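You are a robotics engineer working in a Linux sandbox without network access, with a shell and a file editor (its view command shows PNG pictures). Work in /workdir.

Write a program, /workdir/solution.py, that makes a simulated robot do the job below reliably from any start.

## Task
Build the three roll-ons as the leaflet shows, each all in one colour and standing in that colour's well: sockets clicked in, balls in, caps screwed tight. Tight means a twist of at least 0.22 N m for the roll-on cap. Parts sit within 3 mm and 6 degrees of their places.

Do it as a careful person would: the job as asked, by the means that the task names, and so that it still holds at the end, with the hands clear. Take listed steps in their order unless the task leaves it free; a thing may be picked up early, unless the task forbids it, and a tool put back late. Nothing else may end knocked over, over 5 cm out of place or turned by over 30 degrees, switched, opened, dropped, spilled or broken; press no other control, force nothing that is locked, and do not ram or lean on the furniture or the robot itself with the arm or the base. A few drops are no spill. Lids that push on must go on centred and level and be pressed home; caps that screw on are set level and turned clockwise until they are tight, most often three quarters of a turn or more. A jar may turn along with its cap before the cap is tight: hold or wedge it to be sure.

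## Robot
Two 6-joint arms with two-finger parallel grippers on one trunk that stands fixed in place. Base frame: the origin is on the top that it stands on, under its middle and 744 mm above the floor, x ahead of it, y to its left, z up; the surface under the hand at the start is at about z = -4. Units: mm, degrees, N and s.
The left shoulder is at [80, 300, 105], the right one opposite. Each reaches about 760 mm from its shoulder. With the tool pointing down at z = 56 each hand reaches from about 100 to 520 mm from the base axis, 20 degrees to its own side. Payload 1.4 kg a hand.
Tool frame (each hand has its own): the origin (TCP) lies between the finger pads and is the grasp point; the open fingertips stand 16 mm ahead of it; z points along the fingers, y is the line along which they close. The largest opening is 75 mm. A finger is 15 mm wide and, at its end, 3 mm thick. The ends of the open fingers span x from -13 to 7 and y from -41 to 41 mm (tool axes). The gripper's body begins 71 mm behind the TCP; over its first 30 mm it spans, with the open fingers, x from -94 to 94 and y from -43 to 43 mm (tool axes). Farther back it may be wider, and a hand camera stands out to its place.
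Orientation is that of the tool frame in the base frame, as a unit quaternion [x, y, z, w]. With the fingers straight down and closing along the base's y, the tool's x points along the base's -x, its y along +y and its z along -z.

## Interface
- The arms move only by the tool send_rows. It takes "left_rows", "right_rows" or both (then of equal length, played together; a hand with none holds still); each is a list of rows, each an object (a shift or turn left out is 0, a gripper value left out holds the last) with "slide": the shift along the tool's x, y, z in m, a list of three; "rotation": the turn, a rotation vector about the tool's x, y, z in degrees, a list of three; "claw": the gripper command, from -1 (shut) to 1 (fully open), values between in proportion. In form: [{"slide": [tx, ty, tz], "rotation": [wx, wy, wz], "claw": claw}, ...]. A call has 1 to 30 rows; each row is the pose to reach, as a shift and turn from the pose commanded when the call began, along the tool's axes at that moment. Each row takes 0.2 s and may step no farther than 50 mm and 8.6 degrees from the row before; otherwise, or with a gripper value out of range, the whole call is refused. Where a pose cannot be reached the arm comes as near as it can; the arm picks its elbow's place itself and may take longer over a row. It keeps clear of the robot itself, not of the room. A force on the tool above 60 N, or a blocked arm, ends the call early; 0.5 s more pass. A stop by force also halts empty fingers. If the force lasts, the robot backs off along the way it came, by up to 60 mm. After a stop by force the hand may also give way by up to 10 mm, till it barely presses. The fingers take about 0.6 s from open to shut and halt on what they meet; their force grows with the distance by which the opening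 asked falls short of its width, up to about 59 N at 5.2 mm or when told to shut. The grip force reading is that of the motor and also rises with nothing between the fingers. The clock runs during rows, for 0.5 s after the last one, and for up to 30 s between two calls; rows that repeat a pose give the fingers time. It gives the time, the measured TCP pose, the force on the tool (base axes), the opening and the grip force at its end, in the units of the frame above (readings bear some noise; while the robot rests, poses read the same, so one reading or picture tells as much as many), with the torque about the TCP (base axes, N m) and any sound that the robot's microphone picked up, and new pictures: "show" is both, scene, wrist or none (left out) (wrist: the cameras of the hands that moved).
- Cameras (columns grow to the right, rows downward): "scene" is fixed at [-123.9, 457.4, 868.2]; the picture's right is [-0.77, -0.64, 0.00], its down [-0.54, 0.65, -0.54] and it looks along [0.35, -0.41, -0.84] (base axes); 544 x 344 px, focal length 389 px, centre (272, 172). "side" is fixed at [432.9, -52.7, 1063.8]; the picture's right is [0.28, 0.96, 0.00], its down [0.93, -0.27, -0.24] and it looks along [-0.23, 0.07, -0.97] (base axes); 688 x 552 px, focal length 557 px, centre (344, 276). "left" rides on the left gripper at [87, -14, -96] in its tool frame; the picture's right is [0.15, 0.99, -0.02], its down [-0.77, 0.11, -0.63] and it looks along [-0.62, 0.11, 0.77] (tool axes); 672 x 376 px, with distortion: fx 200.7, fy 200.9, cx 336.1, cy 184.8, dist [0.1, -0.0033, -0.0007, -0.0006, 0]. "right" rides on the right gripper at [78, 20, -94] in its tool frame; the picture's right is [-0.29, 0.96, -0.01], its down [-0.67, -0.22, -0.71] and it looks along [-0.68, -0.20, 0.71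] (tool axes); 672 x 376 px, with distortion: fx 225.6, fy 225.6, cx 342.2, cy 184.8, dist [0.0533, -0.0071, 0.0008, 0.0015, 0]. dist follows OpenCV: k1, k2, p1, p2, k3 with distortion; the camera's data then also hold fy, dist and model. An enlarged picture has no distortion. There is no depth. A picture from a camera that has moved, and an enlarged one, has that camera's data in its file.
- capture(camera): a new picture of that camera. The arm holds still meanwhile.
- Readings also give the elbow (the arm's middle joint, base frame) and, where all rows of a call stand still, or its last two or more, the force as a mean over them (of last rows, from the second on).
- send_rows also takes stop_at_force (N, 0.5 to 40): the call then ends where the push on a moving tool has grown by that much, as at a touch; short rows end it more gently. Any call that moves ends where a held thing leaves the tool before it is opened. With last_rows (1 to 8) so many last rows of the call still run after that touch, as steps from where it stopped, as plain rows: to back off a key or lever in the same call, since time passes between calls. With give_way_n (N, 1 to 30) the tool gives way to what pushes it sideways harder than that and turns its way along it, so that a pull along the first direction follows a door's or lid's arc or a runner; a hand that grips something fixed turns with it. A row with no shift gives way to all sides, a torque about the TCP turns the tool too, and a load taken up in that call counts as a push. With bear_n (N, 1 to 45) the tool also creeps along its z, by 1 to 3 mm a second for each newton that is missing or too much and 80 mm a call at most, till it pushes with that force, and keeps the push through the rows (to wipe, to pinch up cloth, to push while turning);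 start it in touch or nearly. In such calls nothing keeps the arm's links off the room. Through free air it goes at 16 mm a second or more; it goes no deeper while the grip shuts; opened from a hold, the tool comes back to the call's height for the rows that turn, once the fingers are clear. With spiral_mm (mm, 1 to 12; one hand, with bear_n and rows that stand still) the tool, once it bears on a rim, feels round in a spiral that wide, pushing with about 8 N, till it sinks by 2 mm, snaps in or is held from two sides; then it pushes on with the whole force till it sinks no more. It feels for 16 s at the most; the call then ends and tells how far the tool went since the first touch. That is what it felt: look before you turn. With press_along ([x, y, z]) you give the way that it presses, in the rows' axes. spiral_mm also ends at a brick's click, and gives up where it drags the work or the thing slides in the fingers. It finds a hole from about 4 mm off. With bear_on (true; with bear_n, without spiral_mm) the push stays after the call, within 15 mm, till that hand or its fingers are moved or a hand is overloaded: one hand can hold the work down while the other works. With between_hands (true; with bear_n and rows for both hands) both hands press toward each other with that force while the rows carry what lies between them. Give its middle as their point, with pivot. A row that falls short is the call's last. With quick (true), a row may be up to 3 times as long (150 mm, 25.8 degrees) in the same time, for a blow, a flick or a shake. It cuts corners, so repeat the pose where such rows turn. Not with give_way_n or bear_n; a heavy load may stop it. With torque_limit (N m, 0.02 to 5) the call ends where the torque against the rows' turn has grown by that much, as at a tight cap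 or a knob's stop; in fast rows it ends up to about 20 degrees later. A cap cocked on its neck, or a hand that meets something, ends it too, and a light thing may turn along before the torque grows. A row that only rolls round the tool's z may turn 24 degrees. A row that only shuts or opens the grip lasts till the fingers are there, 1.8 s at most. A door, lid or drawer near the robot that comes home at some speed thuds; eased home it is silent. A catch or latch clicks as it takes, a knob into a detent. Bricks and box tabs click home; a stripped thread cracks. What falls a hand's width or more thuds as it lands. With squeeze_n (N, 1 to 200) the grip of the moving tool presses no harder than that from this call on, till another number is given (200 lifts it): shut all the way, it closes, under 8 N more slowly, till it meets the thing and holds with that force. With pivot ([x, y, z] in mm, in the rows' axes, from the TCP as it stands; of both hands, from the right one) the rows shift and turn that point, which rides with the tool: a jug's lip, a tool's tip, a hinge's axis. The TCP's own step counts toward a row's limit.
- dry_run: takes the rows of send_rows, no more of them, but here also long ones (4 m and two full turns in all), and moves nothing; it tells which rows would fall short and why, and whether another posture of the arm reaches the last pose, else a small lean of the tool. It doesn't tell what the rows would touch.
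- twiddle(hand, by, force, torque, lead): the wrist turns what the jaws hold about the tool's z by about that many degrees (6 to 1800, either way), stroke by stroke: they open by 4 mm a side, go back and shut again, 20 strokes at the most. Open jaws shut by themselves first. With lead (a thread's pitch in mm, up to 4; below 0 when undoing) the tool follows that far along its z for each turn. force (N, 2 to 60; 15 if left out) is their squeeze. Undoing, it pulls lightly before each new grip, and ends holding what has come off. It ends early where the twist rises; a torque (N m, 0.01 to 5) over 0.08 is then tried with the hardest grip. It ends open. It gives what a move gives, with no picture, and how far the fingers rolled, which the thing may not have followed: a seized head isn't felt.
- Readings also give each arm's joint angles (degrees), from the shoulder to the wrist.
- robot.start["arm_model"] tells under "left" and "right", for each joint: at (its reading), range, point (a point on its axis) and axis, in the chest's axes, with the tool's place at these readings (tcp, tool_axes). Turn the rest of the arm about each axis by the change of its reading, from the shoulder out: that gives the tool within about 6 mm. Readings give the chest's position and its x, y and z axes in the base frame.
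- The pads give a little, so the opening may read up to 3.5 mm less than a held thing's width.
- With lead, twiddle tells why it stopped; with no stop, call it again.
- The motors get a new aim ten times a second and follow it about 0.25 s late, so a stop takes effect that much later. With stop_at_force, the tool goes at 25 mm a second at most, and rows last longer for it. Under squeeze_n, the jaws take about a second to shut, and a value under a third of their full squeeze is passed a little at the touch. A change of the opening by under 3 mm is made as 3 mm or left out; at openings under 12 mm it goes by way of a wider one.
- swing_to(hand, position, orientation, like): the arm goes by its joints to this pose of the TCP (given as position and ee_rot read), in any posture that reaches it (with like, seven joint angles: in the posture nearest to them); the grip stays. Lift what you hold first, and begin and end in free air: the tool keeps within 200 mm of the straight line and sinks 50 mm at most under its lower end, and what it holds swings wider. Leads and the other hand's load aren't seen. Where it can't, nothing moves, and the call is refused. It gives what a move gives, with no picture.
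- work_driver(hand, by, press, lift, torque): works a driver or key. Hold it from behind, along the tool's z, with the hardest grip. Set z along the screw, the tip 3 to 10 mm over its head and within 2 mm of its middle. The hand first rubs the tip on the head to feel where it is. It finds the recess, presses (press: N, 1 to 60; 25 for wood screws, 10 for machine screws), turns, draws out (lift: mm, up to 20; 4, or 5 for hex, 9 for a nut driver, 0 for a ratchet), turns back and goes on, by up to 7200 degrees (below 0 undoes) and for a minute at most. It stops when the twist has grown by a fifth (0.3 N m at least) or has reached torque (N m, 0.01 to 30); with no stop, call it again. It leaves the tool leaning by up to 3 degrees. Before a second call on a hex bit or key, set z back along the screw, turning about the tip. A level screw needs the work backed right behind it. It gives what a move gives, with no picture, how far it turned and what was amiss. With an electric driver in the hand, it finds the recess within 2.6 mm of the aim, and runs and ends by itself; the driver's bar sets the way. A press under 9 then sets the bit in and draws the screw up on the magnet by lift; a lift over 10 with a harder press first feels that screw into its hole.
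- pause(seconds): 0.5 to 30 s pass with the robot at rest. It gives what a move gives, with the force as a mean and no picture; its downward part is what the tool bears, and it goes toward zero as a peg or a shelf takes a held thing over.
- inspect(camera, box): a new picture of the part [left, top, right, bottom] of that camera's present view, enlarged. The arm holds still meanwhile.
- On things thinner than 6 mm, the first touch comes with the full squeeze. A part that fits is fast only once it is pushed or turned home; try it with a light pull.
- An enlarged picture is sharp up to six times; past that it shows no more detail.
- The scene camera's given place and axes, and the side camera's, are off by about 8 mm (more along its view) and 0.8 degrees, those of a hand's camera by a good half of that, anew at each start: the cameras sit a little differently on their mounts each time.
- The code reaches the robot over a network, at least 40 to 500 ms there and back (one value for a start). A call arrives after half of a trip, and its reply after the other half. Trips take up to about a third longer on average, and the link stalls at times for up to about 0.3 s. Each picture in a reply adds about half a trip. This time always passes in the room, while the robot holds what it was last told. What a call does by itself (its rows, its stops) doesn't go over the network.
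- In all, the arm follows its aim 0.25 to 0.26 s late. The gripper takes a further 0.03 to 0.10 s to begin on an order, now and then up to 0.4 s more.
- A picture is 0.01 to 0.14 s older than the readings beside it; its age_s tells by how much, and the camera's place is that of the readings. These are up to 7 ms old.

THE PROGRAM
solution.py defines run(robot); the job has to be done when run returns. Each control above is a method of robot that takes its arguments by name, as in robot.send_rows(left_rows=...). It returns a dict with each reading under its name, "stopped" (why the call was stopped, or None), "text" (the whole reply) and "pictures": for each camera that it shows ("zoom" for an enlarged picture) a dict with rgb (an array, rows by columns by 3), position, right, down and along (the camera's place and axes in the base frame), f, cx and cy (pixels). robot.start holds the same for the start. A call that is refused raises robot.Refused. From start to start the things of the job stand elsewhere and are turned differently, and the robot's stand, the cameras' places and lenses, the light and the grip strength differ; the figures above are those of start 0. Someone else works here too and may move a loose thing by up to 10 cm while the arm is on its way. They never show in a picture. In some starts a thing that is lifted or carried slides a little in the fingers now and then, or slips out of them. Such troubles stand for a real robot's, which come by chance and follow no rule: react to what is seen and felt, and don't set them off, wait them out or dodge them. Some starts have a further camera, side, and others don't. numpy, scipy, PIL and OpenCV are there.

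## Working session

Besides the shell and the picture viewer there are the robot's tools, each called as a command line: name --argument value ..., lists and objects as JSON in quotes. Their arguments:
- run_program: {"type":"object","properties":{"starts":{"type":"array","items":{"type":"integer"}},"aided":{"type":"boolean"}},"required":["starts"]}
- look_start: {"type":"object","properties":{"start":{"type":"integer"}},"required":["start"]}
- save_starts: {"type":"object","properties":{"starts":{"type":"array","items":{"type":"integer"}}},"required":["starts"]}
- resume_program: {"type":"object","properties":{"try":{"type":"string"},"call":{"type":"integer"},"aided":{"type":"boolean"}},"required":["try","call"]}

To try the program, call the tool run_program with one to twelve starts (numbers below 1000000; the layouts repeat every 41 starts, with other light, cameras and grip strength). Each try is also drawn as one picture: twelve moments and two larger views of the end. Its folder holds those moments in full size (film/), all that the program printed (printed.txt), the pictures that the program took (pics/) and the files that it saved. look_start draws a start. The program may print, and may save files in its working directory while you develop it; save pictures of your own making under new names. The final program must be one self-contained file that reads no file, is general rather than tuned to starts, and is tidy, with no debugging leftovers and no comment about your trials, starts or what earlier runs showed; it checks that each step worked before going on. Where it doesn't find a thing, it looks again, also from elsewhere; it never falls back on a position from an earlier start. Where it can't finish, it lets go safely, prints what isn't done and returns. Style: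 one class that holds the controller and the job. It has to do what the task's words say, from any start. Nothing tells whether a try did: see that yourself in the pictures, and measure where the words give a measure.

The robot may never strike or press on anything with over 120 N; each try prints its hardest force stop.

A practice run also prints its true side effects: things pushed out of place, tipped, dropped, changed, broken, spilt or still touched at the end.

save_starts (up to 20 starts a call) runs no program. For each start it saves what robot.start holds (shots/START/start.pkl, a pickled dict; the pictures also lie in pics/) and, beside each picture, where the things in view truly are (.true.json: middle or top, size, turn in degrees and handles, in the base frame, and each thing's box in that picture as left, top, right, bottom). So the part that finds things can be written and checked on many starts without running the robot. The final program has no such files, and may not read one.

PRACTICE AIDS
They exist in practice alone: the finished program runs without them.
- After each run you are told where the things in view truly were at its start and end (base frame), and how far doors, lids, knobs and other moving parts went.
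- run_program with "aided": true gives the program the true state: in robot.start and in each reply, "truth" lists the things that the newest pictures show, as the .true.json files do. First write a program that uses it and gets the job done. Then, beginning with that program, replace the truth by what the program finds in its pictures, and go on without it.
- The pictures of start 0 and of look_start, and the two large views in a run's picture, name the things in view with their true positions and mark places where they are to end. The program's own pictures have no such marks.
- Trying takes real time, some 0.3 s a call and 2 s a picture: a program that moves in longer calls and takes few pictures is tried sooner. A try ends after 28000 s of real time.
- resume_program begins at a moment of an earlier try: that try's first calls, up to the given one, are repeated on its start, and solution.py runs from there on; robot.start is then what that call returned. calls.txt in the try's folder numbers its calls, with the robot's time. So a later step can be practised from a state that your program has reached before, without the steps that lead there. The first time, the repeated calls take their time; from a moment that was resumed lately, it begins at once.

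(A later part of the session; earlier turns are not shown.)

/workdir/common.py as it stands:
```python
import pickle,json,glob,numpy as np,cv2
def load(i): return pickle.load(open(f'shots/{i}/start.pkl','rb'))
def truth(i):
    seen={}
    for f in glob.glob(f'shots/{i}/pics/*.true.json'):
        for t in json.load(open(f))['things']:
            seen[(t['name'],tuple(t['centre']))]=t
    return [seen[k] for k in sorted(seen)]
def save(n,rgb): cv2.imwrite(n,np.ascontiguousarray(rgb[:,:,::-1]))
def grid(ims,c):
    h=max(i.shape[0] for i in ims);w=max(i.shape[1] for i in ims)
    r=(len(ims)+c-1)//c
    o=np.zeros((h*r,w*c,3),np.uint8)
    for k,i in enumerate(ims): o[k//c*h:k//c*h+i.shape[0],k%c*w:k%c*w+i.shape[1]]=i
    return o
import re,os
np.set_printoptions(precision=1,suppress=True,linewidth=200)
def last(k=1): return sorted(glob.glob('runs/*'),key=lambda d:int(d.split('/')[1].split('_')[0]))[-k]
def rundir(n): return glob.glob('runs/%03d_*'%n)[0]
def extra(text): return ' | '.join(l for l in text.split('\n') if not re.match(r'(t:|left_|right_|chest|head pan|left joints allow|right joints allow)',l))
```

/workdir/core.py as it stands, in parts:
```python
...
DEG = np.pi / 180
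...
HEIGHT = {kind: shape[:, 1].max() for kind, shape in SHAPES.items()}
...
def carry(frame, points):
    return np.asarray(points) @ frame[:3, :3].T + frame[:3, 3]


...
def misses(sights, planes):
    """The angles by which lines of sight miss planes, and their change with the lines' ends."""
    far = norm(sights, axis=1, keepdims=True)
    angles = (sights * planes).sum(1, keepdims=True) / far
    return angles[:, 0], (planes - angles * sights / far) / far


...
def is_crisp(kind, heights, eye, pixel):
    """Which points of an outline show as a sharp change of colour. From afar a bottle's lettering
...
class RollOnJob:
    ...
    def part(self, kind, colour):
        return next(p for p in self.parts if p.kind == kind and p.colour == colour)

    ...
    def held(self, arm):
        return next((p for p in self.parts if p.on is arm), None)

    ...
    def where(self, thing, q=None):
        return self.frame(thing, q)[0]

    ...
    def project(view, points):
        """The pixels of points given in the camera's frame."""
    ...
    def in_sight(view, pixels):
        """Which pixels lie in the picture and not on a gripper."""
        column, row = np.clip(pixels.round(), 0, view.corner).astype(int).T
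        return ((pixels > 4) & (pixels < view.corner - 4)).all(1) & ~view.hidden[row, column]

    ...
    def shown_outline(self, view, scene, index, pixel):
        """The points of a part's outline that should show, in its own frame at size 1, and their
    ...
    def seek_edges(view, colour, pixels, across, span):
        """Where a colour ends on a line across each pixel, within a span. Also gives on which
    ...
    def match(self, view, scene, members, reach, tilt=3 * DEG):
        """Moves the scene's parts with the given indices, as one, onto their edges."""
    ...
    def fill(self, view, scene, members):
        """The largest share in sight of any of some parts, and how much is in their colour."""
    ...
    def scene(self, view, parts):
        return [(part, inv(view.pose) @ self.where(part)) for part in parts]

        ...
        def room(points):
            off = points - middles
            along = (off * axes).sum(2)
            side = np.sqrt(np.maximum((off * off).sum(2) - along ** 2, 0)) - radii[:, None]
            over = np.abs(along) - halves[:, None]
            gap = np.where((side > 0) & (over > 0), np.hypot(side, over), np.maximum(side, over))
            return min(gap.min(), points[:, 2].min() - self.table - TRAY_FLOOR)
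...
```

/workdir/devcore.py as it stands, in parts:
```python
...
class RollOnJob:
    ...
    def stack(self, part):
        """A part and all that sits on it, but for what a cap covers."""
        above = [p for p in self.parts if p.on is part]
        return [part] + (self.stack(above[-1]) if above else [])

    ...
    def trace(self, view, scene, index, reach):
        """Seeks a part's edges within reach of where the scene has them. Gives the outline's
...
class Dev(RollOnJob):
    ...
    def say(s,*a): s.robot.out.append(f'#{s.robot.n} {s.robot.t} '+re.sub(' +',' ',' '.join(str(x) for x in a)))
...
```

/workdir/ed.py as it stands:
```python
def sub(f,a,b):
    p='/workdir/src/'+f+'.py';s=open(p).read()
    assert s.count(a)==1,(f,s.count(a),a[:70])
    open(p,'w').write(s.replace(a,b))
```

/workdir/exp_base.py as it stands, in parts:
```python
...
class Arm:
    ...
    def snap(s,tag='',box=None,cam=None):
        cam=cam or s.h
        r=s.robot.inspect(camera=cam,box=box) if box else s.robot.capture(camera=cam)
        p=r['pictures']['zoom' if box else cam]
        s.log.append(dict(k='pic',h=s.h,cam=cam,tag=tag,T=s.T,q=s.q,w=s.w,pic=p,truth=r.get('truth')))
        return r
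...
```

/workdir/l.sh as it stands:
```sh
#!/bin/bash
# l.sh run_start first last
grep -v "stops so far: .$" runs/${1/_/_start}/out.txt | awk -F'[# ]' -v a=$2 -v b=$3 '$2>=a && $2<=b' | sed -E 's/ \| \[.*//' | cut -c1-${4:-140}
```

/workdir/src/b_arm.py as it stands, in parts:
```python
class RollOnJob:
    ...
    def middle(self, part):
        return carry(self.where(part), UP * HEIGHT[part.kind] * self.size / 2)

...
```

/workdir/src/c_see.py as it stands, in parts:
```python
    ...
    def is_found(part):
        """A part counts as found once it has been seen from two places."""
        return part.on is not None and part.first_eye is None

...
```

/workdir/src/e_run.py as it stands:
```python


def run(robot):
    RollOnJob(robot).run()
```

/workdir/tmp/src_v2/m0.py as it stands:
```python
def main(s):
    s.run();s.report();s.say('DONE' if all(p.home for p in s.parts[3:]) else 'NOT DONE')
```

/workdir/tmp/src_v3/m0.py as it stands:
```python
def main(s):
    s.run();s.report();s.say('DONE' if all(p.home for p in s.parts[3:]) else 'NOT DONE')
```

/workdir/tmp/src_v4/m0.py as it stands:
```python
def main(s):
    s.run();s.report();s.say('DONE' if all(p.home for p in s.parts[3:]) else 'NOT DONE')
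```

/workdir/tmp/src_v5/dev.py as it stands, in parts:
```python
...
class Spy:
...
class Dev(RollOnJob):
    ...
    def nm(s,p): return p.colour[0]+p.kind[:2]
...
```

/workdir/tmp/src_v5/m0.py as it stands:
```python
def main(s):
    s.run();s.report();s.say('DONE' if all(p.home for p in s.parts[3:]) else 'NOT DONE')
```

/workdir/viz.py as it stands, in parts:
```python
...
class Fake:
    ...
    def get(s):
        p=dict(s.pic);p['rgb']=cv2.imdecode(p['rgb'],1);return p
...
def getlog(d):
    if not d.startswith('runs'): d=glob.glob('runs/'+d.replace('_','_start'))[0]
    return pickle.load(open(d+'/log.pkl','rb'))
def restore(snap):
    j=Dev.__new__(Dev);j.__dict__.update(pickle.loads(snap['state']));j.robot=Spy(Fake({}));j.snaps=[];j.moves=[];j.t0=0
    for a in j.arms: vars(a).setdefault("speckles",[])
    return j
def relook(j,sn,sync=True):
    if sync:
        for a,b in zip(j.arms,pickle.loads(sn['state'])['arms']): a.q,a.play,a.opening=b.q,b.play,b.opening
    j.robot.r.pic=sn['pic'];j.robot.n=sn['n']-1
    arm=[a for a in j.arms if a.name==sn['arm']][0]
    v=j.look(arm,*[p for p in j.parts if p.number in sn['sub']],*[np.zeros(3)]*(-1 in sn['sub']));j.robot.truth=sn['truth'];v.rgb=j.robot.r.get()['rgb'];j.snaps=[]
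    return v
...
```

```bash
cd /workdir && cat src/dev.py; cat t26.py; cat t30.py; cat t28.py; cat ed.py; cat o.sh k.sh
```

```text
import pickle, time, traceback, re, copy
np.set_printoptions(precision=1,suppress=True,linewidth=220)
class Spy:
    def __init__(s,robot): s.r=robot;s.start=robot.start;s.Refused=robot.Refused;s.n=0;s.t=0;s.truth=robot.start.get('truth');s.pic=None;s.out=[];s.calls=[];s.errs=0
    def __getattr__(s,name):
        def call(**k):
            r=getattr(s.r,name)(**k);s.n+=1;s.t=r.get('t',s.t)
            if r.get('pictures'):
                s.truth=r.get('truth');p=dict(list(r['pictures'].values())[0]);p['rgb']=cv2.imencode('.png',p['rgb'])[1];s.pic=p
            else:
                x=' | '.join(l for l in r['text'].split('\n') if not re.match(r'(t:|stops so|left_|right_|chest|head pan|left joints allow|right joints allow)',l))
                if x: s.out.append(f'#{s.n} {s.t} TEXT {x}')
            return r
        return call
class Dev(RollOnJob):
    def __init__(s,robot):
        super().__init__(Spy(robot));s.snaps=[];s.t0=time.time();s.moves=[]
    def say(s,*a): s.robot.out.append(f'#{s.robot.n} {s.robot.t} '+re.sub(' +',' ',' '.join(str(x) for x in a)))
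    def dump(s): 
        d={k:v for k,v in s.__dict__.items() if k not in('robot','snaps','t0','moves','heard','views')}
        for a in s.arms: a.view=Record(**{k:v for k,v in vars(a.view).items() if k in('pose','lens','warp','focal','corner')})
        return pickle.dumps(d)
    def mark(s,tag): s.snaps.append(dict(k='mark',n=s.robot.n,tag=tag,state=s.dump()));s.say('MARK',tag,'real',int(time.time()-s.t0),'cpu',int(time.process_time()))
    def nm(s,p): return p.colour[0]+p.kind[:2]
    def look(s,arm,*sub):
        st=s.dump();t=time.process_time();was={p.number:(p.on,s.middle(p) if p in s.placed() else None) for p in s.parts}
        s.robot.gap='';v=super().look(arm,*sub)
        s.snaps.append(dict(k='look',n=s.robot.n,state=st,arm=arm.name,sub=[getattr(p,'number',-1) for p in sub],pic=s.robot.pic,truth=s.robot.truth,after=s.state.copy()))
        def d(p):
            if was[p.number][1] is None: return '+'
            if p.first_eye is not None: return '?%.0f'%norm(s.middle(p)-was[p.number][1])
            m=norm(s.middle(p)-was[p.number][1]);return '(%.0f)'%m if m>2 else ''
        s.say('look',arm.name[0],'f%d'%v.focal,' '.join(s.nm(p)+d(p) for p in s.parts if p.seen),*['UNSEEN '+s.nm(p) for p in sub if not getattr(p,'seen',1)],s.robot.gap,'|',s.state[arm.rest_at[:3]],'s%.3f'%s.size,'%.1fs'%(time.process_time()-t))
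        return v
    def plan(s,part,*a,**k):
        p=super().plan(part,*a,**k)
        if p: s.say('plan',s.nm(part),p.arm.name,'%.1f'%p.merit,np.array(p.take)/DEG,'lean %d'%round(p.lean/DEG),'LOOSE'*p.loose)
        return p
    def offset(s,part,target):
        o=super().offset(part,target);a=part.on if part.on in s.arms else None
        s.say('  off',s.nm(part),o[0],'tilt %.1f'%(o[1]/DEG),*(('F',a.force,'w',a.opening) if a else ()));return o
    def follow(s,arm,path,*a,**k):
        q0=arm.q.copy();super().follow(arm,path,*a,**k)
        s.moves.append(dict(n=s.robot.n,arm=arm.name,q0=q0,goal=path[-1],q=arm.q.copy(),aim=arm.aim_q.copy(),way=arm.way.copy(),free=k.get('free',True),err=(s.forward(arm,arm.q)[0]-s.forward(arm,path[-1])[0])[:3,3]))
    def attempt(s,action,*a):
        if action.__name__=='advance': s.mark(a[1][0]+a[0][:2])
        t=super().attempt(action,*a)
        if t:
            s.say('ERR',action.__name__,t);s.robot.errs+=1
            if s.robot.errs>8 or time.time()-s.t0>2400: raise SystemError('too many errors')
        if action.__name__=='survey': s.report()
        return t
    def loosen(s,p,far):
        super().loosen(p,far);s.say('  loosen',s.nm(p),'held'*(p.on in s.arms),'%.1f'%far)
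    def has_moved(s,arm,scene,members,fit):
        if scene[members[0]][0].on is arm:
            g=np.concatenate([t.far*misses(carry(scene[i][1],t.points*s.size),t.planes)[0] for i,t in zip(members,fit.traces)]);s.robot.gap='gap%.2f'%np.percentile(abs(g),60)
        return super().has_moved(arm,scene,members,fit)
    def agreement(s,v,c):
        t=super().agreement(v,c);s.say('  agree %.3f'%t);return t
    def twist_between(s,arm,b):
        t=super().twist_between(arm,b);s.say('  tq %.2f'%t);return t
    def twist(s,arm,f,angle,*a,**k):
        d=super().twist(arm,f,angle,*a,**k)
        if abs(angle)>5*DEG: s.say('  twist %d of %d'%(d/DEG,angle/DEG),arm.force)
        return d
    def bear(s,arm,q,p,forces):
        t0=s.where(arm);super().bear(arm,q,p,forces);s.say('  bear',arm.name[0],arm.force,'moved',(s.where(arm)-t0)[:3,3],'w',arm.opening)
    def ball_press(s,b):
        a,t=super().ball_press(b);s.say('press',a.name,'lean %d'%(np.arccos(min(1,-t[2,2]))/DEG+.5));return a,t
    def close_on(s,arm,part,goal):
        f=super().close_on(arm,part,goal);s.say('  grip',s.nm(part),'%.1f'%(arm.opening-s.width(part)));return f
    def report(s):
        for a in s.arms:
            sd=np.sqrt(abs(np.diag(s.cover)));s.say(a.name,'base',s.state[a.base_at[:3]],s.state[a.base_at[3:5]]/DEG,'off',s.state[a.joints_at[0]]/DEG,'play*10',s.state[a.joints_at[3]]/DEG*10,'mount',s.state[a.mount_at[:3]],'+-',sd[a.mount_at[:3]],'drag*10',a.drag/DEG*10)
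        s.say('table %.1f size %.3f'%(s.table,s.size),*[f'{s.nm(p)}{s.middle(p).round().astype(int)}' for p in s.placed()])
    def true(s,part):
        n={'bottle':'roll-on bottle','socket':'ball socket','cap':'roll-on cap','ball':'roller ball','well':'marble holder'}[part.kind];m=s.middle(part)
        c=[t for t in s.robot.truth or [] if t['name']==n]
        if c:
            t=min(c,key=lambda t:norm(t['centre']-m));return (s.nm(part),t['centre'],t['yaw'],t['tilt'])
def run(robot):
    if 'STATE' in globals():
        import base64,zlib
        job=Dev.__new__(Dev);job.__dict__.update(pickle.loads(zlib.decompress(base64.b64decode(STATE))));job.robot=Spy(robot);job.robot.n=N0;job.snaps=[];job.moves=[];job.t0=time.time();job.heard=''
    else: job=Dev(robot)
    try: main(job)
    except Exception: job.say(traceback.format_exc()[-900:])
    finally:
        job.mark('end')
        open('out.txt','w').write('\n'.join(job.robot.out)+'\n');pickle.dump((job.snaps,job.moves),open('log.pkl','wb'))
from viz import *
import sys
out=[]
for s in getlog('026_31')[0][::2]:
    if s['k']=='look':
        j=restore(s);relook(j,s);out.append(np.r_[j.state,[p.seen for p in j.parts]])
np.save(sys.argv[1],out)
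from viz import *
import devcore
R=[]
old=devcore.is_crisp
for d in sorted(glob.glob('runs/02[56]*')):
  for s in getlog(d)[0]:
    if s['k']!='look' or s['n']<280: continue
    j=restore(s);arm=[a for a in j.arms if a.name==s['arm']][0];h=j.held(arm)
    if not h or h.kind!='bottle' or not j.stack(h)[-1].threaded or not j.stack(h)[-1].home: continue
    def tr(a,view,scene,members):
        if scene[members[0]][0] is h:
            devcore.is_crisp=lambda k,hh,e,p:(hh<39) if k=='cap' else old(k,hh,e,p)
            f=j.match(view,scene,members,2.5,10*DEG)
            devcore.is_crisp=lambda k,hh,e,p:hh>=43
            if f.quality>0.75:
                se=j.seek_edges;j.seek_edges=lambda v,c,*a:se(v,'white',*a);i=members[-1];t=j.trace(view,f.scene,i,2.5);eye=inv(f.scene[i][1])[:3,3]/j.size
                P=carry(f.scene[i][1],t.points*j.size);g=misses(P,t.planes)[0]*t.far*np.sign(t.planes@f.scene[i][1][:3,2]);e=abs(g)
                if t.due>8: R.append(((eye[2]-48)/np.hypot(*eye[:2]),len(e)/t.due,np.median(e) if len(e) else np.nan,(e<0.5).sum()/t.due,np.median(g) if len(g) else np.nan))
            devcore.is_crisp=old;raise StopIteration
    j.track=tr
    try: relook(j,s)
    except StopIteration: pass
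R=np.array(R);np.set_printoptions(precision=2)
for a,b in ((0,.45),(.45,.55),(.55,.65),(.65,.75),(.75,.85),(.85,.95),(.95,1.1),(1.1,3)):
    r=R[(R[:,0]>=a)&(R[:,0]<b)]
    if len(r): print(a,b,len(r),'found',np.percentile(r[:,1],[10,50]),'err',np.nanpercentile(r[:,2],[50,90]),'good',np.percentile(r[:,3],[10,50]),'signed',np.nanpercentile(r[:,4],[10,50,90]))
from viz import *
ims=[]
for d,n in (('029_37',542),('026_34',558),('026_35',572),('025_23',487),('025_15',526),('024_70',409)):
    s=[s for s in getlog(d)[0] if s['k']=='look' and s['n']==n][0]
    j=restore(s);arm=[a for a in j.arms if a.name==s['arm']][0];h=j.held(arm)
    def tr(a,view,scene,members):
        if scene[members[0]][0] is h:
            f=j.match(view,scene,members,2.5,10*DEG);t=f.traces[0];i=members[0]
            im=np.uint8(255*(j.robot.r.get()['rgb']/255.)**0.7).copy()
            for p in j.project(view,j.shown_outline(view,f.scene,i,t.pixel)[1]): cv2.circle(im,tuple(map(int,p.round())),1,(255,0,0),-1)
            pts=carry(f.scene[i][1],t.points*j.size);e=abs(misses(pts,t.planes)[0])*t.far
            for p,x in zip(j.project(view,pts),e): cv2.circle(im,tuple(map(int,p.round())),1,(0,255,0) if x<0.35+0.5*t.pixel else (255,255,0),-1)
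            ims.append(im);raise StopIteration
    j.track=tr
    try: relook(j,s)
    except StopIteration: pass
save('tmp/a.png',grid(ims,3))
def sub(f,a,b):
    p='/workdir/src/'+f+'.py';s=open(p).read()
    assert s.count(a)==1,(f,s.count(a),a[:70])
    open(p,'w').write(s.replace(a,b))
#!/bin/bash
# o.sh runglob : short digest
for d in runs/$1*; do echo "== ${d#runs/} $(grep -oE "^#.*(NOT )?DONE$" $d/out.txt)"; grep -E "^#.*(ERR|TEXT)|^[A-Za-z.]*Error" $d/out.txt | sed -E 's/stops so far: [0-9]+( \| )?//' | grep -vE "heard: snap$|TEXT $|ERR [a-z_]* (stopped in|the arm fell)" | sed -E 's/ out of reach, approached as far as the arm can//; s/; the commanded pose.*//; s/^(#[0-9]+) [0-9.]+ (ERR advance|TEXT)/\1/' | cut -c1-${2:-130} | awk '{k=$0;sub(/^#[0-9]+/,"",k);gsub(/[0-9.]+/,"",k); if(k==p){printf " %s",$1}else{printf "%s%s",(NR>1?"\n":""),$0};p=k}END{if(NR)print ""}' | head -${3:-12}; done
#!/bin/bash
./l.sh $1 $2 $3 200 | sed -E 's/ \|.*//; s/^(#[0-9]+) [0-9.]+ +/\1 /; s/UNSEEN /-/g' | cut -c1-${4:-90} | tr '\n' ';' ; echo
```

```bash
cd /workdir && cp -r src tmp/src_v6 && cat viz.py && ./k.sh 030_46 615 660 70
```

```text
from common import *
from devcore import *
def overlay(j,view,rgb,k=1.5):
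    im=cv2.resize(rgb,None,fx=k,fy=k,interpolation=cv2.INTER_CUBIC)
    for part,frame in j.scene(view,j.placed()):
        if frame[2,3]<20: continue
        eye=inv(frame)[:3,3]
        own,_,_=outline(SHAPES[part.kind],eye/j.size,2)
        px=j.project(view,carry(frame,own*j.size))
        for p in px:
            if abs(p).max()<2000: cv2.circle(im,tuple(int(round(v)) for v in (p+0.5)*k-0.5),1 if k>1.6 else 0,(255,255,0) if part.seen else (255,0,0),-1)
        c=px.mean(0)
        if abs(c).max()<2000: cv2.putText(im,j.nm(part),tuple(int(v) for v in c*k),0,0.45,(255,255,255),1)
    return im
class Fake:
    Refused=KeyError
    def __init__(s,start): s.start=start;s.pic=None
    def get(s):
        p=dict(s.pic);p['rgb']=cv2.imdecode(p['rgb'],1);return p
    def capture(s,camera): return dict(pictures={camera:s.get()},text='')
    def inspect(s,camera,box): return dict(pictures={'zoom':s.get()},text='')
def getlog(d):
    if not d.startswith('runs'): d=glob.glob('runs/'+d.replace('_','_start'))[0]
    return pickle.load(open(d+'/log.pkl','rb'))
def restore(snap):
    j=Dev.__new__(Dev);j.__dict__.update(pickle.loads(snap['state']));j.robot=Spy(Fake({}));j.snaps=[];j.moves=[];j.t0=0
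    for a in j.arms: vars(a).setdefault("speckles",[])
    return j
def relook(j,sn,sync=True):
    if sync:
        for a,b in zip(j.arms,pickle.loads(sn['state'])['arms']): a.q,a.play,a.opening=b.q,b.play,b.opening
    j.robot.r.pic=sn['pic'];j.robot.n=sn['n']-1
    arm=[a for a in j.arms if a.name==sn['arm']][0]
    v=j.look(arm,*[p for p in j.parts if p.number in sn['sub']],*[np.zeros(3)]*(-1 in sn['sub']));j.robot.truth=sn['truth'];v.rgb=j.robot.r.get()['rgb'];j.snaps=[]
    return v
def key(p): return (getattr(p.on,'name',None) or getattr(p.on,'number',p.on),p.lie.tobytes())
def replay(j,snaps,each=None):
    """replays looks in order, copying grasp/release events from the log"""
    prev=None
    for sn in snaps:
        if sn['k']!='look': continue
        d=pickle.loads(sn['state']);now={p.number:key(p) for p in d['parts']}
        for a,b in zip(j.arms,d['arms']): a.q,a.play,a.opening=b.q,b.play,b.opening
        for p,o in zip(j.parts,d['parts']):
            on=now[p.number][0]
            if prev and prev[p.number]!=now[p.number] and on not in('table',None):
                p.on=[x for x in j.arms+j.parts if getattr(x,'name',None)==on or getattr(x,'number',None)==on][0];p.lie=o.lie;p.first_eye=None
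                j.forget(p.at,np.sqrt(abs(d['cover'][p.at,p.at])),d['state'][p.at])
            elif p.on in j.arms: j.doubt(p.at,(1,0.1,1,0.5*DEG,2*DEG,0.5*DEG))
        prev=now;v=relook(j,sn,False)
        if each: each(j,v,sn)
#616 look r f452 pwe gwe bwe pbo gbo bbo bso wba pca gca bca gap0.06;#616 off gbo [ 0.5 -0. 25. ] tilt 0.3 F [-1.4 -1.8 -0.5] w 48.4;#617 off gbo [ 0.6 0.1 -0.7] tilt 0.3 F [4. 2.6 1.5] w 48.4;#621 look r f601 pwe gwe bwe pbo gbo bbo bso pca gca;#621 off gbo [ 0.4 0.5 -0.6] tilt 0.2;#621 off gbo [ 0.3 0.4 -0.5] tilt 0.2;#621 MARK bca real 1400 cpu 71;#621 plan bca left 60.7 [8. 0.] lean 8 ;#625 look l f238 bca;#627 look l f657 bca;#628 grip bca -1.3;#630 look l f657 -bca;#632 loosen bca held 3.9;#632 look l f433 pwe gwe bwe pbo gbo bbo bso pca gca bca(5) -wba gap1.;#632 off bca [-1.1 1.3 49.1] tilt 3.0 F [ 2.7 -1.6 1.5] w 48.4;#635 loosen bca held 1.7;#635 look l f432 pwe gwe bwe pbo gbo bbo bso pca gca bca -wba gap0.48;#635 off bca [ 0.9 -1. 33.6] tilt 4.2 F [-0.2 0.1 0. ] w 48.4;#638 loosen bca held 4.2;#638 look l f464 pwe gwe bwe pbo gbo bbo bso pca gca bca(7) -wba gap1.;#638 off bca [-1.9 0.8 36.8] tilt 11.5 F [ 2.1 -2.2 0.9] w 48.4;#640 loosen bca held 4.7;#640 look l f483 gwe bwe gbo bbo bso gca bca(6) -wba gap0.54;#640 off bca [ 3.5 -0.9 31.3] tilt 4.8 F [-3.1 3.1 -1.9] w 48.4;#644 look l f498 gwe bwe gbo bbo bso gca bca -wba gap0.24;#644 off bca [-0.6 0.2 35.3] tilt 3.5 F [ 3.3 -3.1 0.9] w 48.4;#646 look l f509 gwe bwe gbo bbo bso gca bca -wba gap0.24;#646 off bca [ 0.8 -0.2 33.1] tilt 1.6 F [-4.3 4.2 -2.5] w 48.4;#648 off bca [ 1. -0.6 28.7] tilt 3.0 F [-0.5 0.4 11.2] w 48.4;#648 ERR advance it does not go on;#649 MARK bca real 1451 cpu 74;#651 look l f471 pwe gwe pbo gbo pca gca bca -bwe -bbo -bso -wba gap0.;#652 look l f238 gwe gbo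 gca bca gap0.24;#654 look l f1267 -bwe;#655 look l f238 pwe gwe pbo gbo pca gca bca gap0.30;#655 ERR advance the blue bottle is not to be seen;#656 MARK bbo real 1481 cpu 78;#658 look l f944 gwe gbo gca -bwe -bbo -bso -wba;#659 loosen bca held 2.7;#659 look l f238 pwe gwe pbo gbo pca gca bca gap0.49;
```

```bash
cd /workdir && export OMP_NUM_THREADS=1 && python3 - <<'P'
from ed import sub
sub('a_head','''def is_crisp(kind, heights, eye, pixel):
    """Which points of an outline show as a sharp change of colour. From afar a bottle's lettering
    blurs into the band below it, and from the side a cap's top mirrors the room."""
    if kind == "bottle" and pixel > 0.5:
        return heights != 26
    if kind == "cap" and eye[2] - HEIGHT["cap"] < 0.55 * np.hypot(eye[0], eye[1]):
        return heights < 43
    return np.ones(len(heights), bool)
''','''def is_blurred(kind, heights, pixel):
    """Which points of an outline are unclear: from afar a bottle's lettering runs into its band."""
    return (heights == 26) & (kind == "bottle" and pixel > 0.5)


def is_glossy(kind, heights, eye):
    """Which points of an outline lose their colour: from the side a cap's top mirrors the room."""
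    return (heights >= 43) & (kind == "cap" and eye[2] - HEIGHT["cap"] < np.hypot(eye[0], eye[1]))
''')
sub('c_see','''        keep &= is_crisp(part.kind, own[:, 2], eye, pixel)
''','''        keep &= ~is_blurred(part.kind, own[:, 2], pixel)
''')
sub('c_see','''            found &= self.in_sight(view, edge)
''','''            glossy = is_glossy(part.kind, own[:, 2], inv(frame)[:3, 3] / self.size)
            if glossy.any():
                edge[glossy], found[glossy], _ = self.seek_edges(view, "white", pixels[glossy],
                                                                 across[glossy], span)
            found &= self.in_sight(view, edge)
''')
P
./mk.sh m0.py; awk 'length>100' core.py
cat > t31.py <<'P'
from viz import *
import sys
d,a,b=sys.argv[1],int(sys.argv[2]),int(sys.argv[3])
S=[s for s in getlog(d)[0] if s['k']=='look' and a<=s['n']<=b]
j=restore(S[0])
for s in S:
    relook(j,s);arm=[a for a in j.arms if a.name==s['arm']][0];h=j.held(arm)
    L=inv(j.where(arm))@j.where(h)
    j.say('   local',L[:3,3],L[:3,2]/DEG)
print('\n'.join(re.sub(r' \|.*','',l)[:110] for l in j.robot.out))
P
python3 t31.py 030_46 630 646
```

```text
#630 0  loosen bca held 2.7
#630 0 look l f657 bca(3) gap2.45
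#630 0  local [ 1.9 0.1 29.7] [ -8.5 0.2 -56.7]
#632 0 look l f433 pwe gwe bwe pbo gbo bbo bso pca gca bca UNSEEN wba gap0.12
#632 0  local [ 1.9 0.1 29.6] [ -8.3 0.1 -56.7]
#635 0 look l f432 pwe gwe bwe pbo gbo bbo bso pca gca bca UNSEEN wba gap0.12
#635 0  local [ 1.9 0.1 29.6] [ -8.5 0.2 -56.7]
#638 0 look l f464 pwe gwe bwe pbo gbo bbo bso pca gca bca UNSEEN wba gap0.11
#638 0  local [ 1.9 0.1 29.6] [ -8.4 0.3 -56.7]
#640 0 look l f483 gwe bwe gbo bbo bso gca bca UNSEEN wba gap0.13
#640 0  local [ 1.9 0.1 29.6] [ -8.4 0.4 -56.7]
#644 0 look l f498 gwe bwe gbo bbo bso gca bca UNSEEN wba gap0.11
#644 0  local [ 1.9 0. 29.5] [ -8.3 0.4 -56.7]
#646 0 look l f509 gwe bwe gbo bbo bso gca bca UNSEEN wba gap0.11
#646 0  local [ 1.9 0.1 29.5] [ -8.3 0.4 -56.7]
```

```bash
cd /workdir && export OMP_NUM_THREADS=1 && (cd tmp/src_v6 && cat a_head.py b_arm.py c_see.py d_job.py e_run.py dev.py) > oldcore.py && cat > t32.py <<'P'
from viz import *
import sys, oldcore
def restore_old(snap):
    j=oldcore.Dev.__new__(oldcore.Dev);j.__dict__.update(pickle.loads(snap['state']));j.robot=Spy(Fake({}));j.snaps=[];j.moves=[];j.t0=0
    return j
G=[];n=0
for d in sys.argv[1:]:
  for s in getlog(d)[0]:
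    if s['k']!='look': continue
    j=restore(s)
    caps=[p for p in j.parts if p.kind=='cap']
    if not (s['n']<60 or any(p.on!='table' for p in caps)): continue
    o=restore_old(s);relook(j,s);relook(o,s);n+=1
    ds=[('+' if a.seen else '-')+j.nm(a) for a,b in zip(j.parts,o.parts) if a.seen!=b.seen]
    mv=[(j.nm(a),round(float(norm(j.middle(a)-o.middle(b))),1)) for a,b in zip(j.parts,o.parts) if a.kind=='cap' and a.seen and b.seen and j.is_found(a) and norm(j.middle(a)-o.middle(b))>1.0]
    if j.robot.gap and o.robot.gap: G.append((float(o.robot.gap[3:]),float(j.robot.gap[3:])))
    if ds or mv: print(d,s['n'],*ds,mv or '',o.robot.gap,j.robot.gap,flush=True)
G=np.array(G);np.set_printoptions(precision=2);print(n,np.percentile(G,[50,90,97,100],axis=0).T)
P
(python3 t32.py 026_34 026_35 025_23 029_37 > tmp/r1.txt 2>&1 &) ; python3 t32.py 025_15 024_70 030_46 026_31 > tmp/r2.txt 2>&1; sleep 30; cat tmp/r1.txt tmp/r2.txt | cut -c1-100
```

```text
026_34 336 [('pca', 1.7)] gap0.49 gap0.52
026_34 338 [('pca', 1.1)] gap0.23 gap0.37
026_34 417 [('pca', 2.0)] gap0.19 gap0.23
026_34 466 -gca  gap0.34 gap0.34
026_34 558 +bca   gap1.23
026_35 489 -gca  gap0.81 gap0.81
026_35 565 [('bca', 1.1)] gap0.32 gap0.58
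026_35 572 +bca   gap0.35
026_35 597 +bca   gap0.31
025_23 468 [('gca', 1.6)] gap0.34 gap0.34
025_23 487 +bca   gap0.16
025_23 490 [('bca', 1.1)] gap0.32 gap0.18
025_23 493 [('bca', 1.9)] gap0.31 gap0.47
025_23 498 +bbo +bca   gap0.61
025_23 500 +bbo +bca   gap0.59
025_23 503 +bca   gap0.45
025_23 506 +bca   gap0.49
025_23 511 +bbo +bca   gap0.60
025_23 513 +bbo +bca   gap0.59
025_23 516 +bca   gap0.41
025_23 518 +bca   gap0.43
025_23 577 +gwe +gbo +gca [('bca', 6.2)] gap0.48 gap0.40
025_23 581 +gwe +gbo +gca [('bca', 5.7)] gap0.28 gap0.48
029_37 21 [('bca', 1.2)]  
029_37 418 [('pca', 1.3)] gap2.23 gap2.46
029_37 431 [('pca', 1.0)] gap1.14 gap1.23
029_37 535 [('bca', 2.4)] gap0.24 gap0.30
029_37 537 [('bca', 1.9)] gap0.19 gap0.36
029_37 540 [('bca', 2.1)] gap0.34 gap0.67
029_37 542 +bca   gap0.55
029_37 544 +bca   gap0.61
029_37 550 [('bca', 2.3)] gap0.85 gap0.81
029_37 640 [('bca', 1.1)] gap0.56 gap0.53
361 [[0.26 1.15 1.85 3.43]
 [0.32 1.21 2.   3.43]]
025_15 524 [('bca', 1.2)] gap1.49 gap1.67
025_15 526 +bca   gap0.67
025_15 529 +bca   gap0.70
024_70 6 -bca   
024_70 385 -gca  gap0.30 
024_70 387 [('gca', 1.2)] gap0.10 gap0.16
024_70 409 +gca   gap2.65
024_70 512 +bca   gap0.30
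030_46 319 [('pca', 1.7)] gap0.53 gap0.65
030_46 449 [('pca', 1.2)] gap0.21 gap0.24
030_46 473 [('gca', 1.3)] gap1.47 gap1.33
030_46 475 [('gca', 1.0)] gap0.26 gap0.28
030_46 630 +bca   gap2.45
030_46 632 [('bca', 2.9)] gap1.41 gap2.55
030_46 638 [('bca', 8.6)] gap1.41 gap0.17
030_46 651 [('bca', 1.5)] gap0.21 gap0.53
026_31 295 [('pca', 1.5)] gap0.18 gap0.30
026_31 300 [('pca', 1.5)] gap0.17 gap0.73
026_31 305 [('pca', 2.3)] gap0.14 gap0.86
026_31 309 [('pca', 2.1)] gap0.15 gap0.93
026_31 315 [('pca', 1.2)] gap1.26 gap1.26
026_31 545 [('bca', 1.0)] gap0.15 gap0.41
026_31 551 [('bca', 1.3)] gap0.69 gap0.70
456 [[0.21 1.18 1.47 2.91]
 [0.24 1.18 1.59 2.92]]
```

```bash
cd /workdir && export OMP_NUM_THREADS=1 && cat > t33.py <<'P'
from viz import *
import sys
ims=[]
for a in sys.argv[1:]:
    d,n,c=a.split(':');n=int(n)
    s=[s for s in getlog(d)[0] if s['k']=='look' and s['n']==n][0]
    j=restore(s);h=[p for p in j.parts if j.nm(p)==c][0];T=j.track
    def tr(a,view,scene,members):
        if any(scene[m][0] is h for m in members):
            f=j.match(view,scene,members,2.5,10*DEG);t=f.traces[-1];i=members[-1]
            im=np.uint8(255*(j.robot.r.get()['rgb']/255.)**0.7).copy()
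            for p in j.project(view,j.shown_outline(view,f.scene,i,t.pixel)[1]): cv2.circle(im,tuple(map(int,p.round())),1,(255,0,0),-1)
            pts=carry(f.scene[i][1],t.points*j.size);e=abs(misses(pts,t.planes)[0])*t.far
            for p,x in zip(j.project(view,pts),e): cv2.circle(im,tuple(map(int,p.round())),1,(0,255,0) if x<0.35+0.5*t.pixel else (255,255,0),-1)
            eye=inv(f.scene[i][1])[:3,3]/j.size
            print(d,n,'q%.2f due %d el %.2f'%(f.quality,f.due,(eye[2]-48)/np.hypot(*eye[:2])))
            ims.append(im);raise StopIteration
        return T(a,view,scene,members)
    j.track=tr
    try: relook(j,s)
    except StopIteration: pass
save('tmp/a.png',grid(ims,3))
P
python3 t33.py 026_31:305:pca 026_34:466:gca 024_70:385:gca 025_23:577:bca 026_34:417:pca 026_35:489:gca
```

```text
026_31 305 q0.67 due 104 el 0.31
026_34 466 q0.69 due 74 el 0.31
024_70 385 q0.45 due 116 el -0.06
025_23 577 q0.86 due 174 el 0.57
026_34 417 q0.89 due 185 el 0.37
026_35 489 q0.63 due 79 el 0.61
```

View /workdir/tmp/a.png

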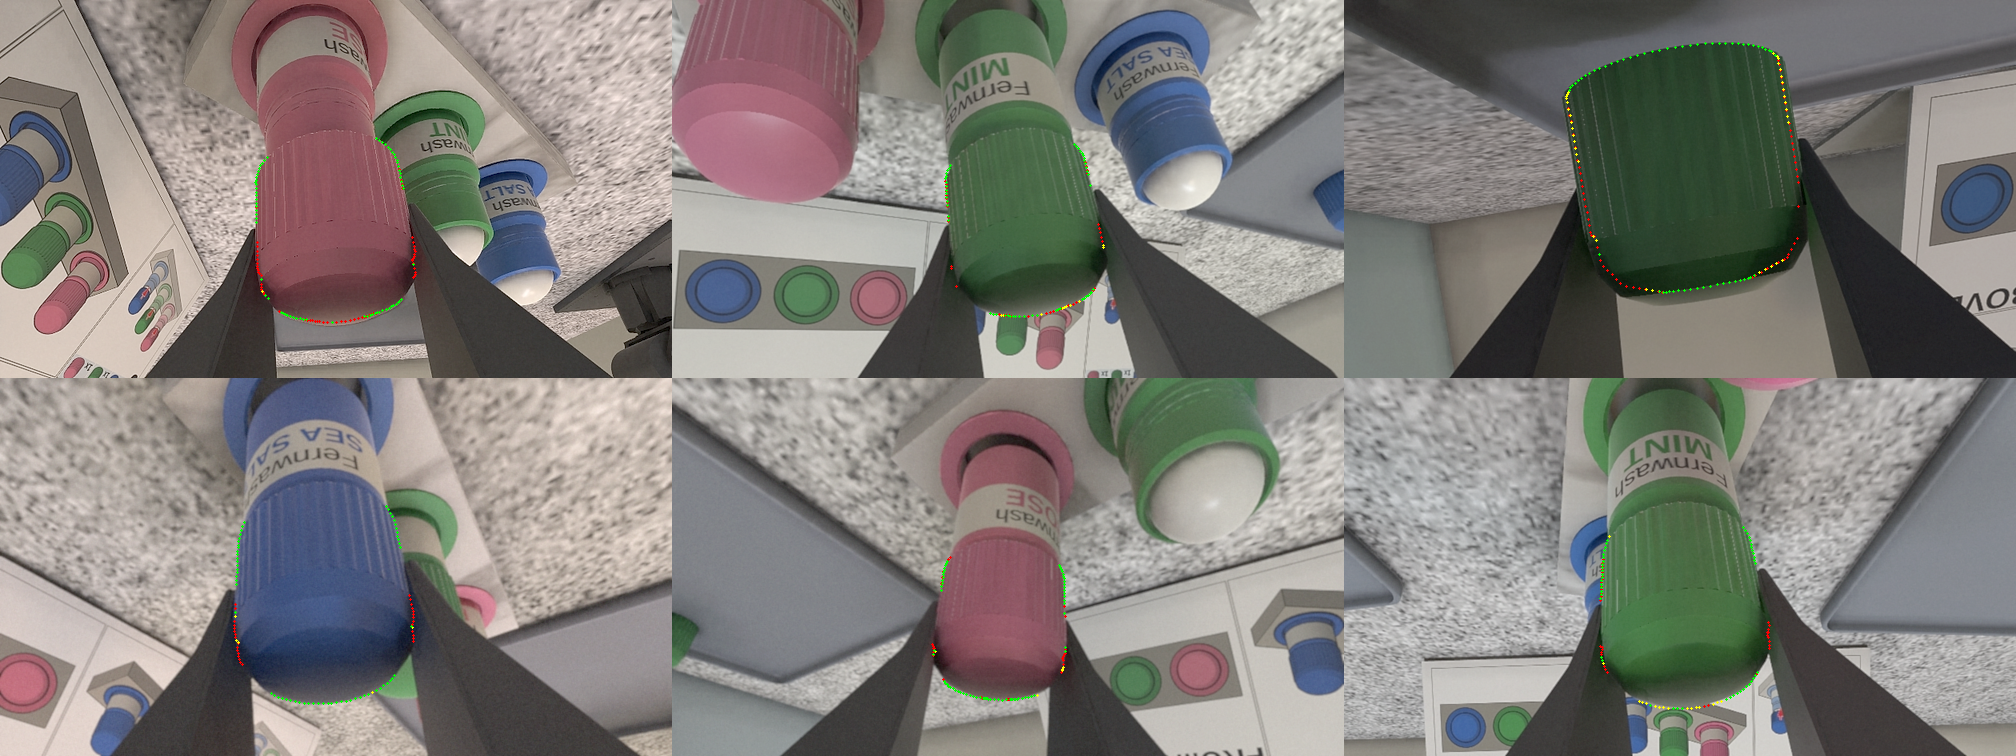

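```bash
cd /workdir && export OMP_NUM_THREADS=1 && cat > t34.py <<'P'
from viz import *
import sys, oldcore
def restore_old(snap):
    j=oldcore.Dev.__new__(oldcore.Dev);j.__dict__.update(pickle.loads(snap['state']));j.robot=Spy(Fake({}));j.snaps=[];j.moves=[];j.t0=0
    return j
ims=[]
d,n,c=sys.argv[1].split(':');n=int(n)
s=[s for s in getlog(d)[0] if s['k']=='look' and s['n']==n][0]
for R,reach in ((restore_old,5),(restore,5),(restore,13)):
    j=R(s);h=[p for p in j.parts if j.nm(p)==c][0];T=j.track
    def tr(a,view,scene,members):
        if any(scene[m][0] is h for m in members):
            f=j.match(view,scene,members,reach,10*DEG);t=f.traces[-1];i=members[-1]
            im=cv2.resize(np.uint8(255*(j.robot.r.get()['rgb']/255.)**0.55),None,fx=2,fy=2)
            for p in j.project(view,j.shown_outline(view,f.scene,i,t.pixel)[1]): cv2.circle(im,tuple(map(int,(2*p+.5).round())),1,(255,0,0),-1)
            pts=carry(f.scene[i][1],t.points*j.size);e=abs(misses(pts,t.planes)[0])*t.far
            for p,x in zip(j.project(view,pts),e): cv2.circle(im,tuple(map(int,(2*p+.5).round())),1,(0,255,0) if x<0.35+0.5*t.pixel else (255,255,0),-1)
            eye=inv(f.scene[i][1])[:3,3]/j.size
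            print(d,n,'q%.2f due %d el %.2f'%(f.quality,f.due,(eye[2]-48)/np.hypot(*eye[:2])),f.shift,eye,j.fill(view,f.scene,members))
            ims.append(im[40:680,360:1000]);raise StopIteration
        return T(a,view,scene,members)
    j.track=tr
    try: relook(j,s)
    except StopIteration: pass
save('tmp/a.png',grid(ims,3))
P
python3 t34.py 024_70:385:gca; ./k.sh 024_70 370 420 60
```

```text
024_70 385 q0.98 due 66 el -0.05 [-0.1  0.8 -0.5] [-131.2  -19.3   40.8] (np.float64(0.9854545454545455), np.float64(0.940959409594096))
024_70 385 q0.43 due 131 el -0.06 [-0.3 -1.9  5.9] [-139.5   -6.9   39.8] (np.float64(0.9964028776978417), np.float64(1.0))
024_70 385 q0.37 due 131 el -0.05 [-0.3 -1.8  6.2] [-139.8   -4.9   41.1] (np.float64(0.9964285714285714), np.float64(1.0))
#371 look l f844 pwe pbo pca;#371 off pbo [ 0.3 0.1 -0.1] tilt 0.4;#371 off pbo [ 0.2 0.1 -0. ] tilt 0.3;#371 MARK gca real 836 cpu 47;#371 plan gca right 32.5 [48. 0.] lean 48 LOOSE;#376 look r f226 gca;#379 look r f611 gca;#383 grip gca -1.5;#385 look r f591 gca gap0.30;#387 look r f384 pwe gwe pbo gbo gso wba pca gca gap0.10;#387 off gca [ 0.6 -0.3 46.8] tilt 2.0 F [-0.4 0.7 1.6] w 47;#392 look r f384 pwe gwe pbo gbo gso pca gca -wba gap0.08;#392 off gca [ 1. 0.5 32.2] tilt 0.4 F [ 1.6 1.2 -0.2] w 47.;#395 look r f383 pwe gwe pbo gbo gso pca gca -wba gap0.09;#395 off gca [-0.6 -0.1 32.9] tilt 0.1 F [1.2 2.1 0.1] w 47.;#396 off gca [-0.2 0.1 6.6] tilt 0.3 F [2.2 7.9 1.4] w 47.0;#400 look r f537 pwe gwe pbo gbo pca gca;#400 off gca [-0.6 -0.1 6.3] tilt 1.3;#400 MARK gca real 890 cpu 51;#400 plan gca left 62.6 [8. 0.] lean 8 ;#404 look l f227 pwe gwe pbo gbo pca gca;#407 look l f673 pwe gwe pbo gbo pca gca;#408 grip gca -1.5;#409 look l f508 gwe gbo gso -gca;#410 twist -70 of -70 [-0.4 0.8 11.7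];#413 loosen gbo held 2.4;#413 look l f494 pwe gwe bwe pbo gbo(3) bbo bso wba pca gca(;#415 look l f506 gbo gca gap0.11;#418 look r f566 gbo gca;
```

View /workdir/tmp/a.png

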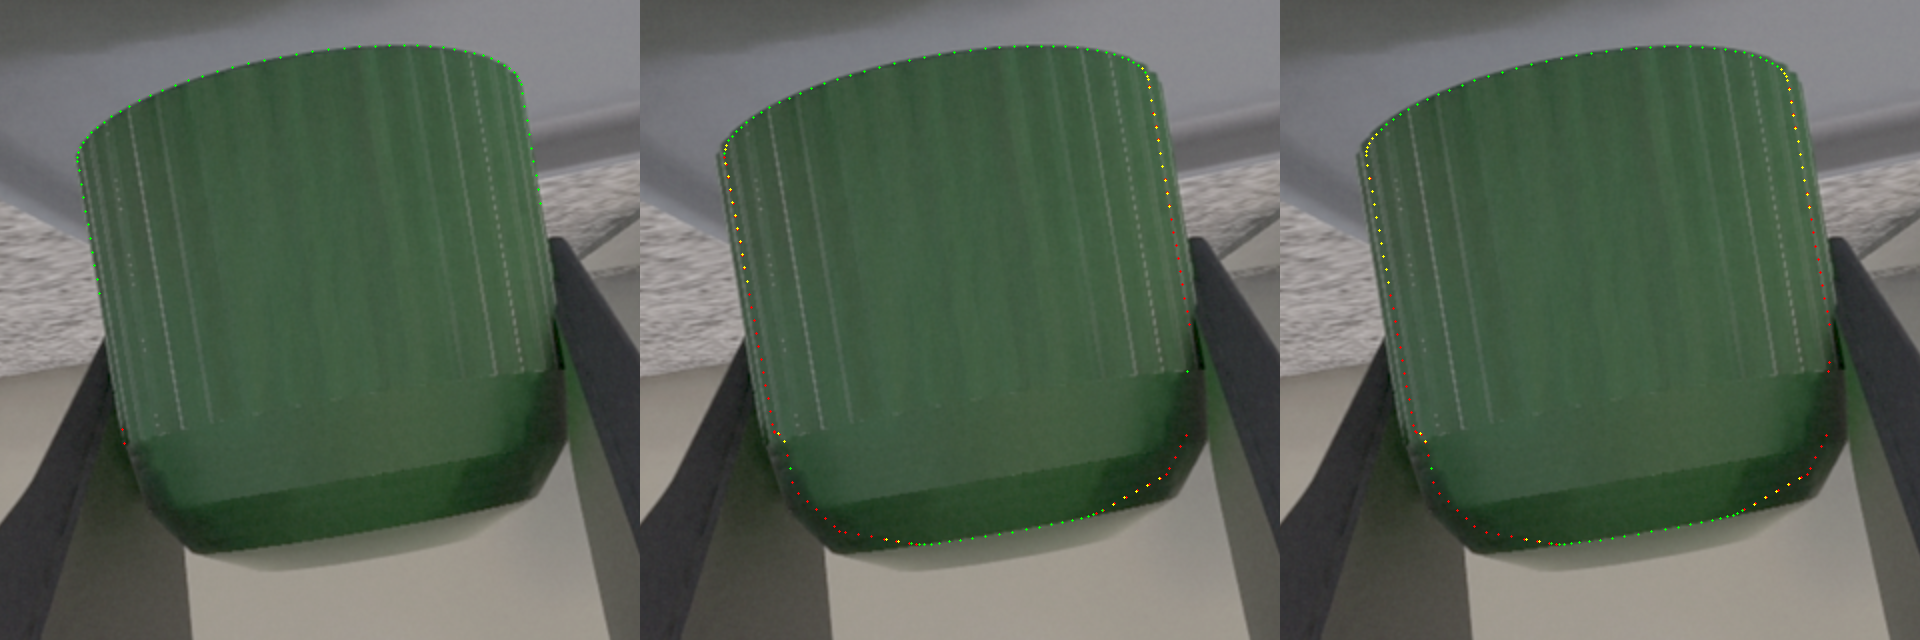

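```bash
cd /workdir && export OMP_NUM_THREADS=1 && cat > t35.py <<'P'
from viz import *
import devcore,sys
R=[]
old=devcore.is_blurred;og=devcore.is_glossy
for d in sorted(glob.glob(sys.argv[1])):
  for s in getlog(d)[0]:
    if s['k']!='look' or s['n']<240: continue
    j=restore(s);arm=[a for a in j.arms if a.name==s['arm']][0];h=j.held(arm)
    if not h: continue
    if not ((h.kind=='cap' and s['sub']==[h.number]) or (h.kind=='bottle' and j.stack(h)[-1].threaded and j.stack(h)[-1].home)): continue
    def tr(a,view,scene,members):
        if scene[members[0]][0] is h:
            devcore.is_blurred=lambda k,hh,p:(hh>39) if k=='cap' else old(k,hh,p)
            f=j.match(view,scene,members,5,10*DEG)
            devcore.is_blurred=lambda k,hh,p:hh<43
            if f.quality>0.8 and f.scene[members[-1]][0].kind=='cap':
                i=members[-1];eye=inv(f.scene[i][1])[:3,3]/j.size;row=[(eye[2]-48)/np.hypot(*eye[:2])]
                for gl in (True,False):
                    devcore.is_glossy=lambda k,hh,e:(hh>0)&gl
                    t=j.trace(view,f.scene,i,4)
                    P=carry(f.scene[i][1],t.points*j.size);g=misses(P,t.planes)[0]*t.far*np.sign(t.planes@f.scene[i][1][:3,2]);e=abs(g)
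                    row+=[(e<0.8).sum()/max(t.due,1),(e>1.2).sum()/max(t.due,1)]
                if t.due>8: R.append(row)
            devcore.is_blurred=old;devcore.is_glossy=og;raise StopIteration
    j.track=tr
    try: relook(j,s)
    except StopIteration: pass
np.save(sys.argv[2],R)
P
(python3 t35.py 'runs/02[46]*' tmp/e1.npy &) ; python3 t35.py 'runs/0[23][579]*' tmp/e2.npy; sleep 25; python3 - <<'P'
import numpy as np
R=np.vstack([np.load('tmp/e1.npy'),np.load('tmp/e2.npy')]);np.set_printoptions(precision=2,suppress=True)
E=[-2,-.2,0,.1,.15,.2,.25,.3,.35,.45,.55,.7,.85,1,1.2,3]
for a,b in zip(E,E[1:]):
    r=R[(R[:,0]>=a)&(R[:,0]<b)]
    if len(r): print(a,b,len(r),'generic good',np.percentile(r[:,1],[10,50]),'bad',np.percentile(r[:,2],[50,90]),'| colour good',np.percentile(r[:,3],[10,50]),'bad',np.percentile(r[:,4],[50,90]))
P
```

```text
-0.2 0 2 generic good [0.08 0.09] bad [0.85 0.89] | colour good [0.08 0.09] bad [0.87 0.92]
0 0.1 4 generic good [0.2  0.45] bad [0.18 0.25] | colour good [0.   0.15] bad [0.2  0.25]
0.1 0.15 1 generic good [0.39 0.39] bad [0.45 0.45] | colour good [0. 0.] bad [0.21 0.21]
0.15 0.2 15 generic good [0.14 0.62] bad [0.12 0.29] | colour good [0.   0.06] bad [0.03 0.13]
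0.2 0.25 12 generic good [0.24 0.43] bad [0.25 0.47] | colour good [0.   0.12] bad [0. 0.]
0.25 0.3 13 generic good [0.3  0.46] bad [0.29 0.54] | colour good [0. 0.] bad [0.11 0.46]
0.3 0.35 24 generic good [0.44 0.72] bad [0.1  0.24] | colour good [0.   0.14] bad [0.03 0.11]
0.35 0.45 32 generic good [0.58 0.83] bad [0.03 0.29] | colour good [0.   0.56] bad [0.   0.38]
0.45 0.55 94 generic good [0.5 0.8] bad [0.1  0.35] | colour good [0.   0.23] bad [0.   0.52]
0.55 0.7 103 generic good [0.61 0.89] bad [0.07 0.29] | colour good [0.04 0.43] bad [0.04 0.56]
0.7 0.85 64 generic good [0.39 0.76] bad [0.12 0.42] | colour good [0.04 0.57] bad [0.04 0.33]
0.85 1 54 generic good [0.71 0.93] bad [0.02 0.2 ] | colour good [0.52 1.  ] bad [0.   0.18]
1 1.2 4 generic good [0.9  0.96] bad [0.02 0.07] | colour good [0.76 1.  ] bad [0.   0.06]
```

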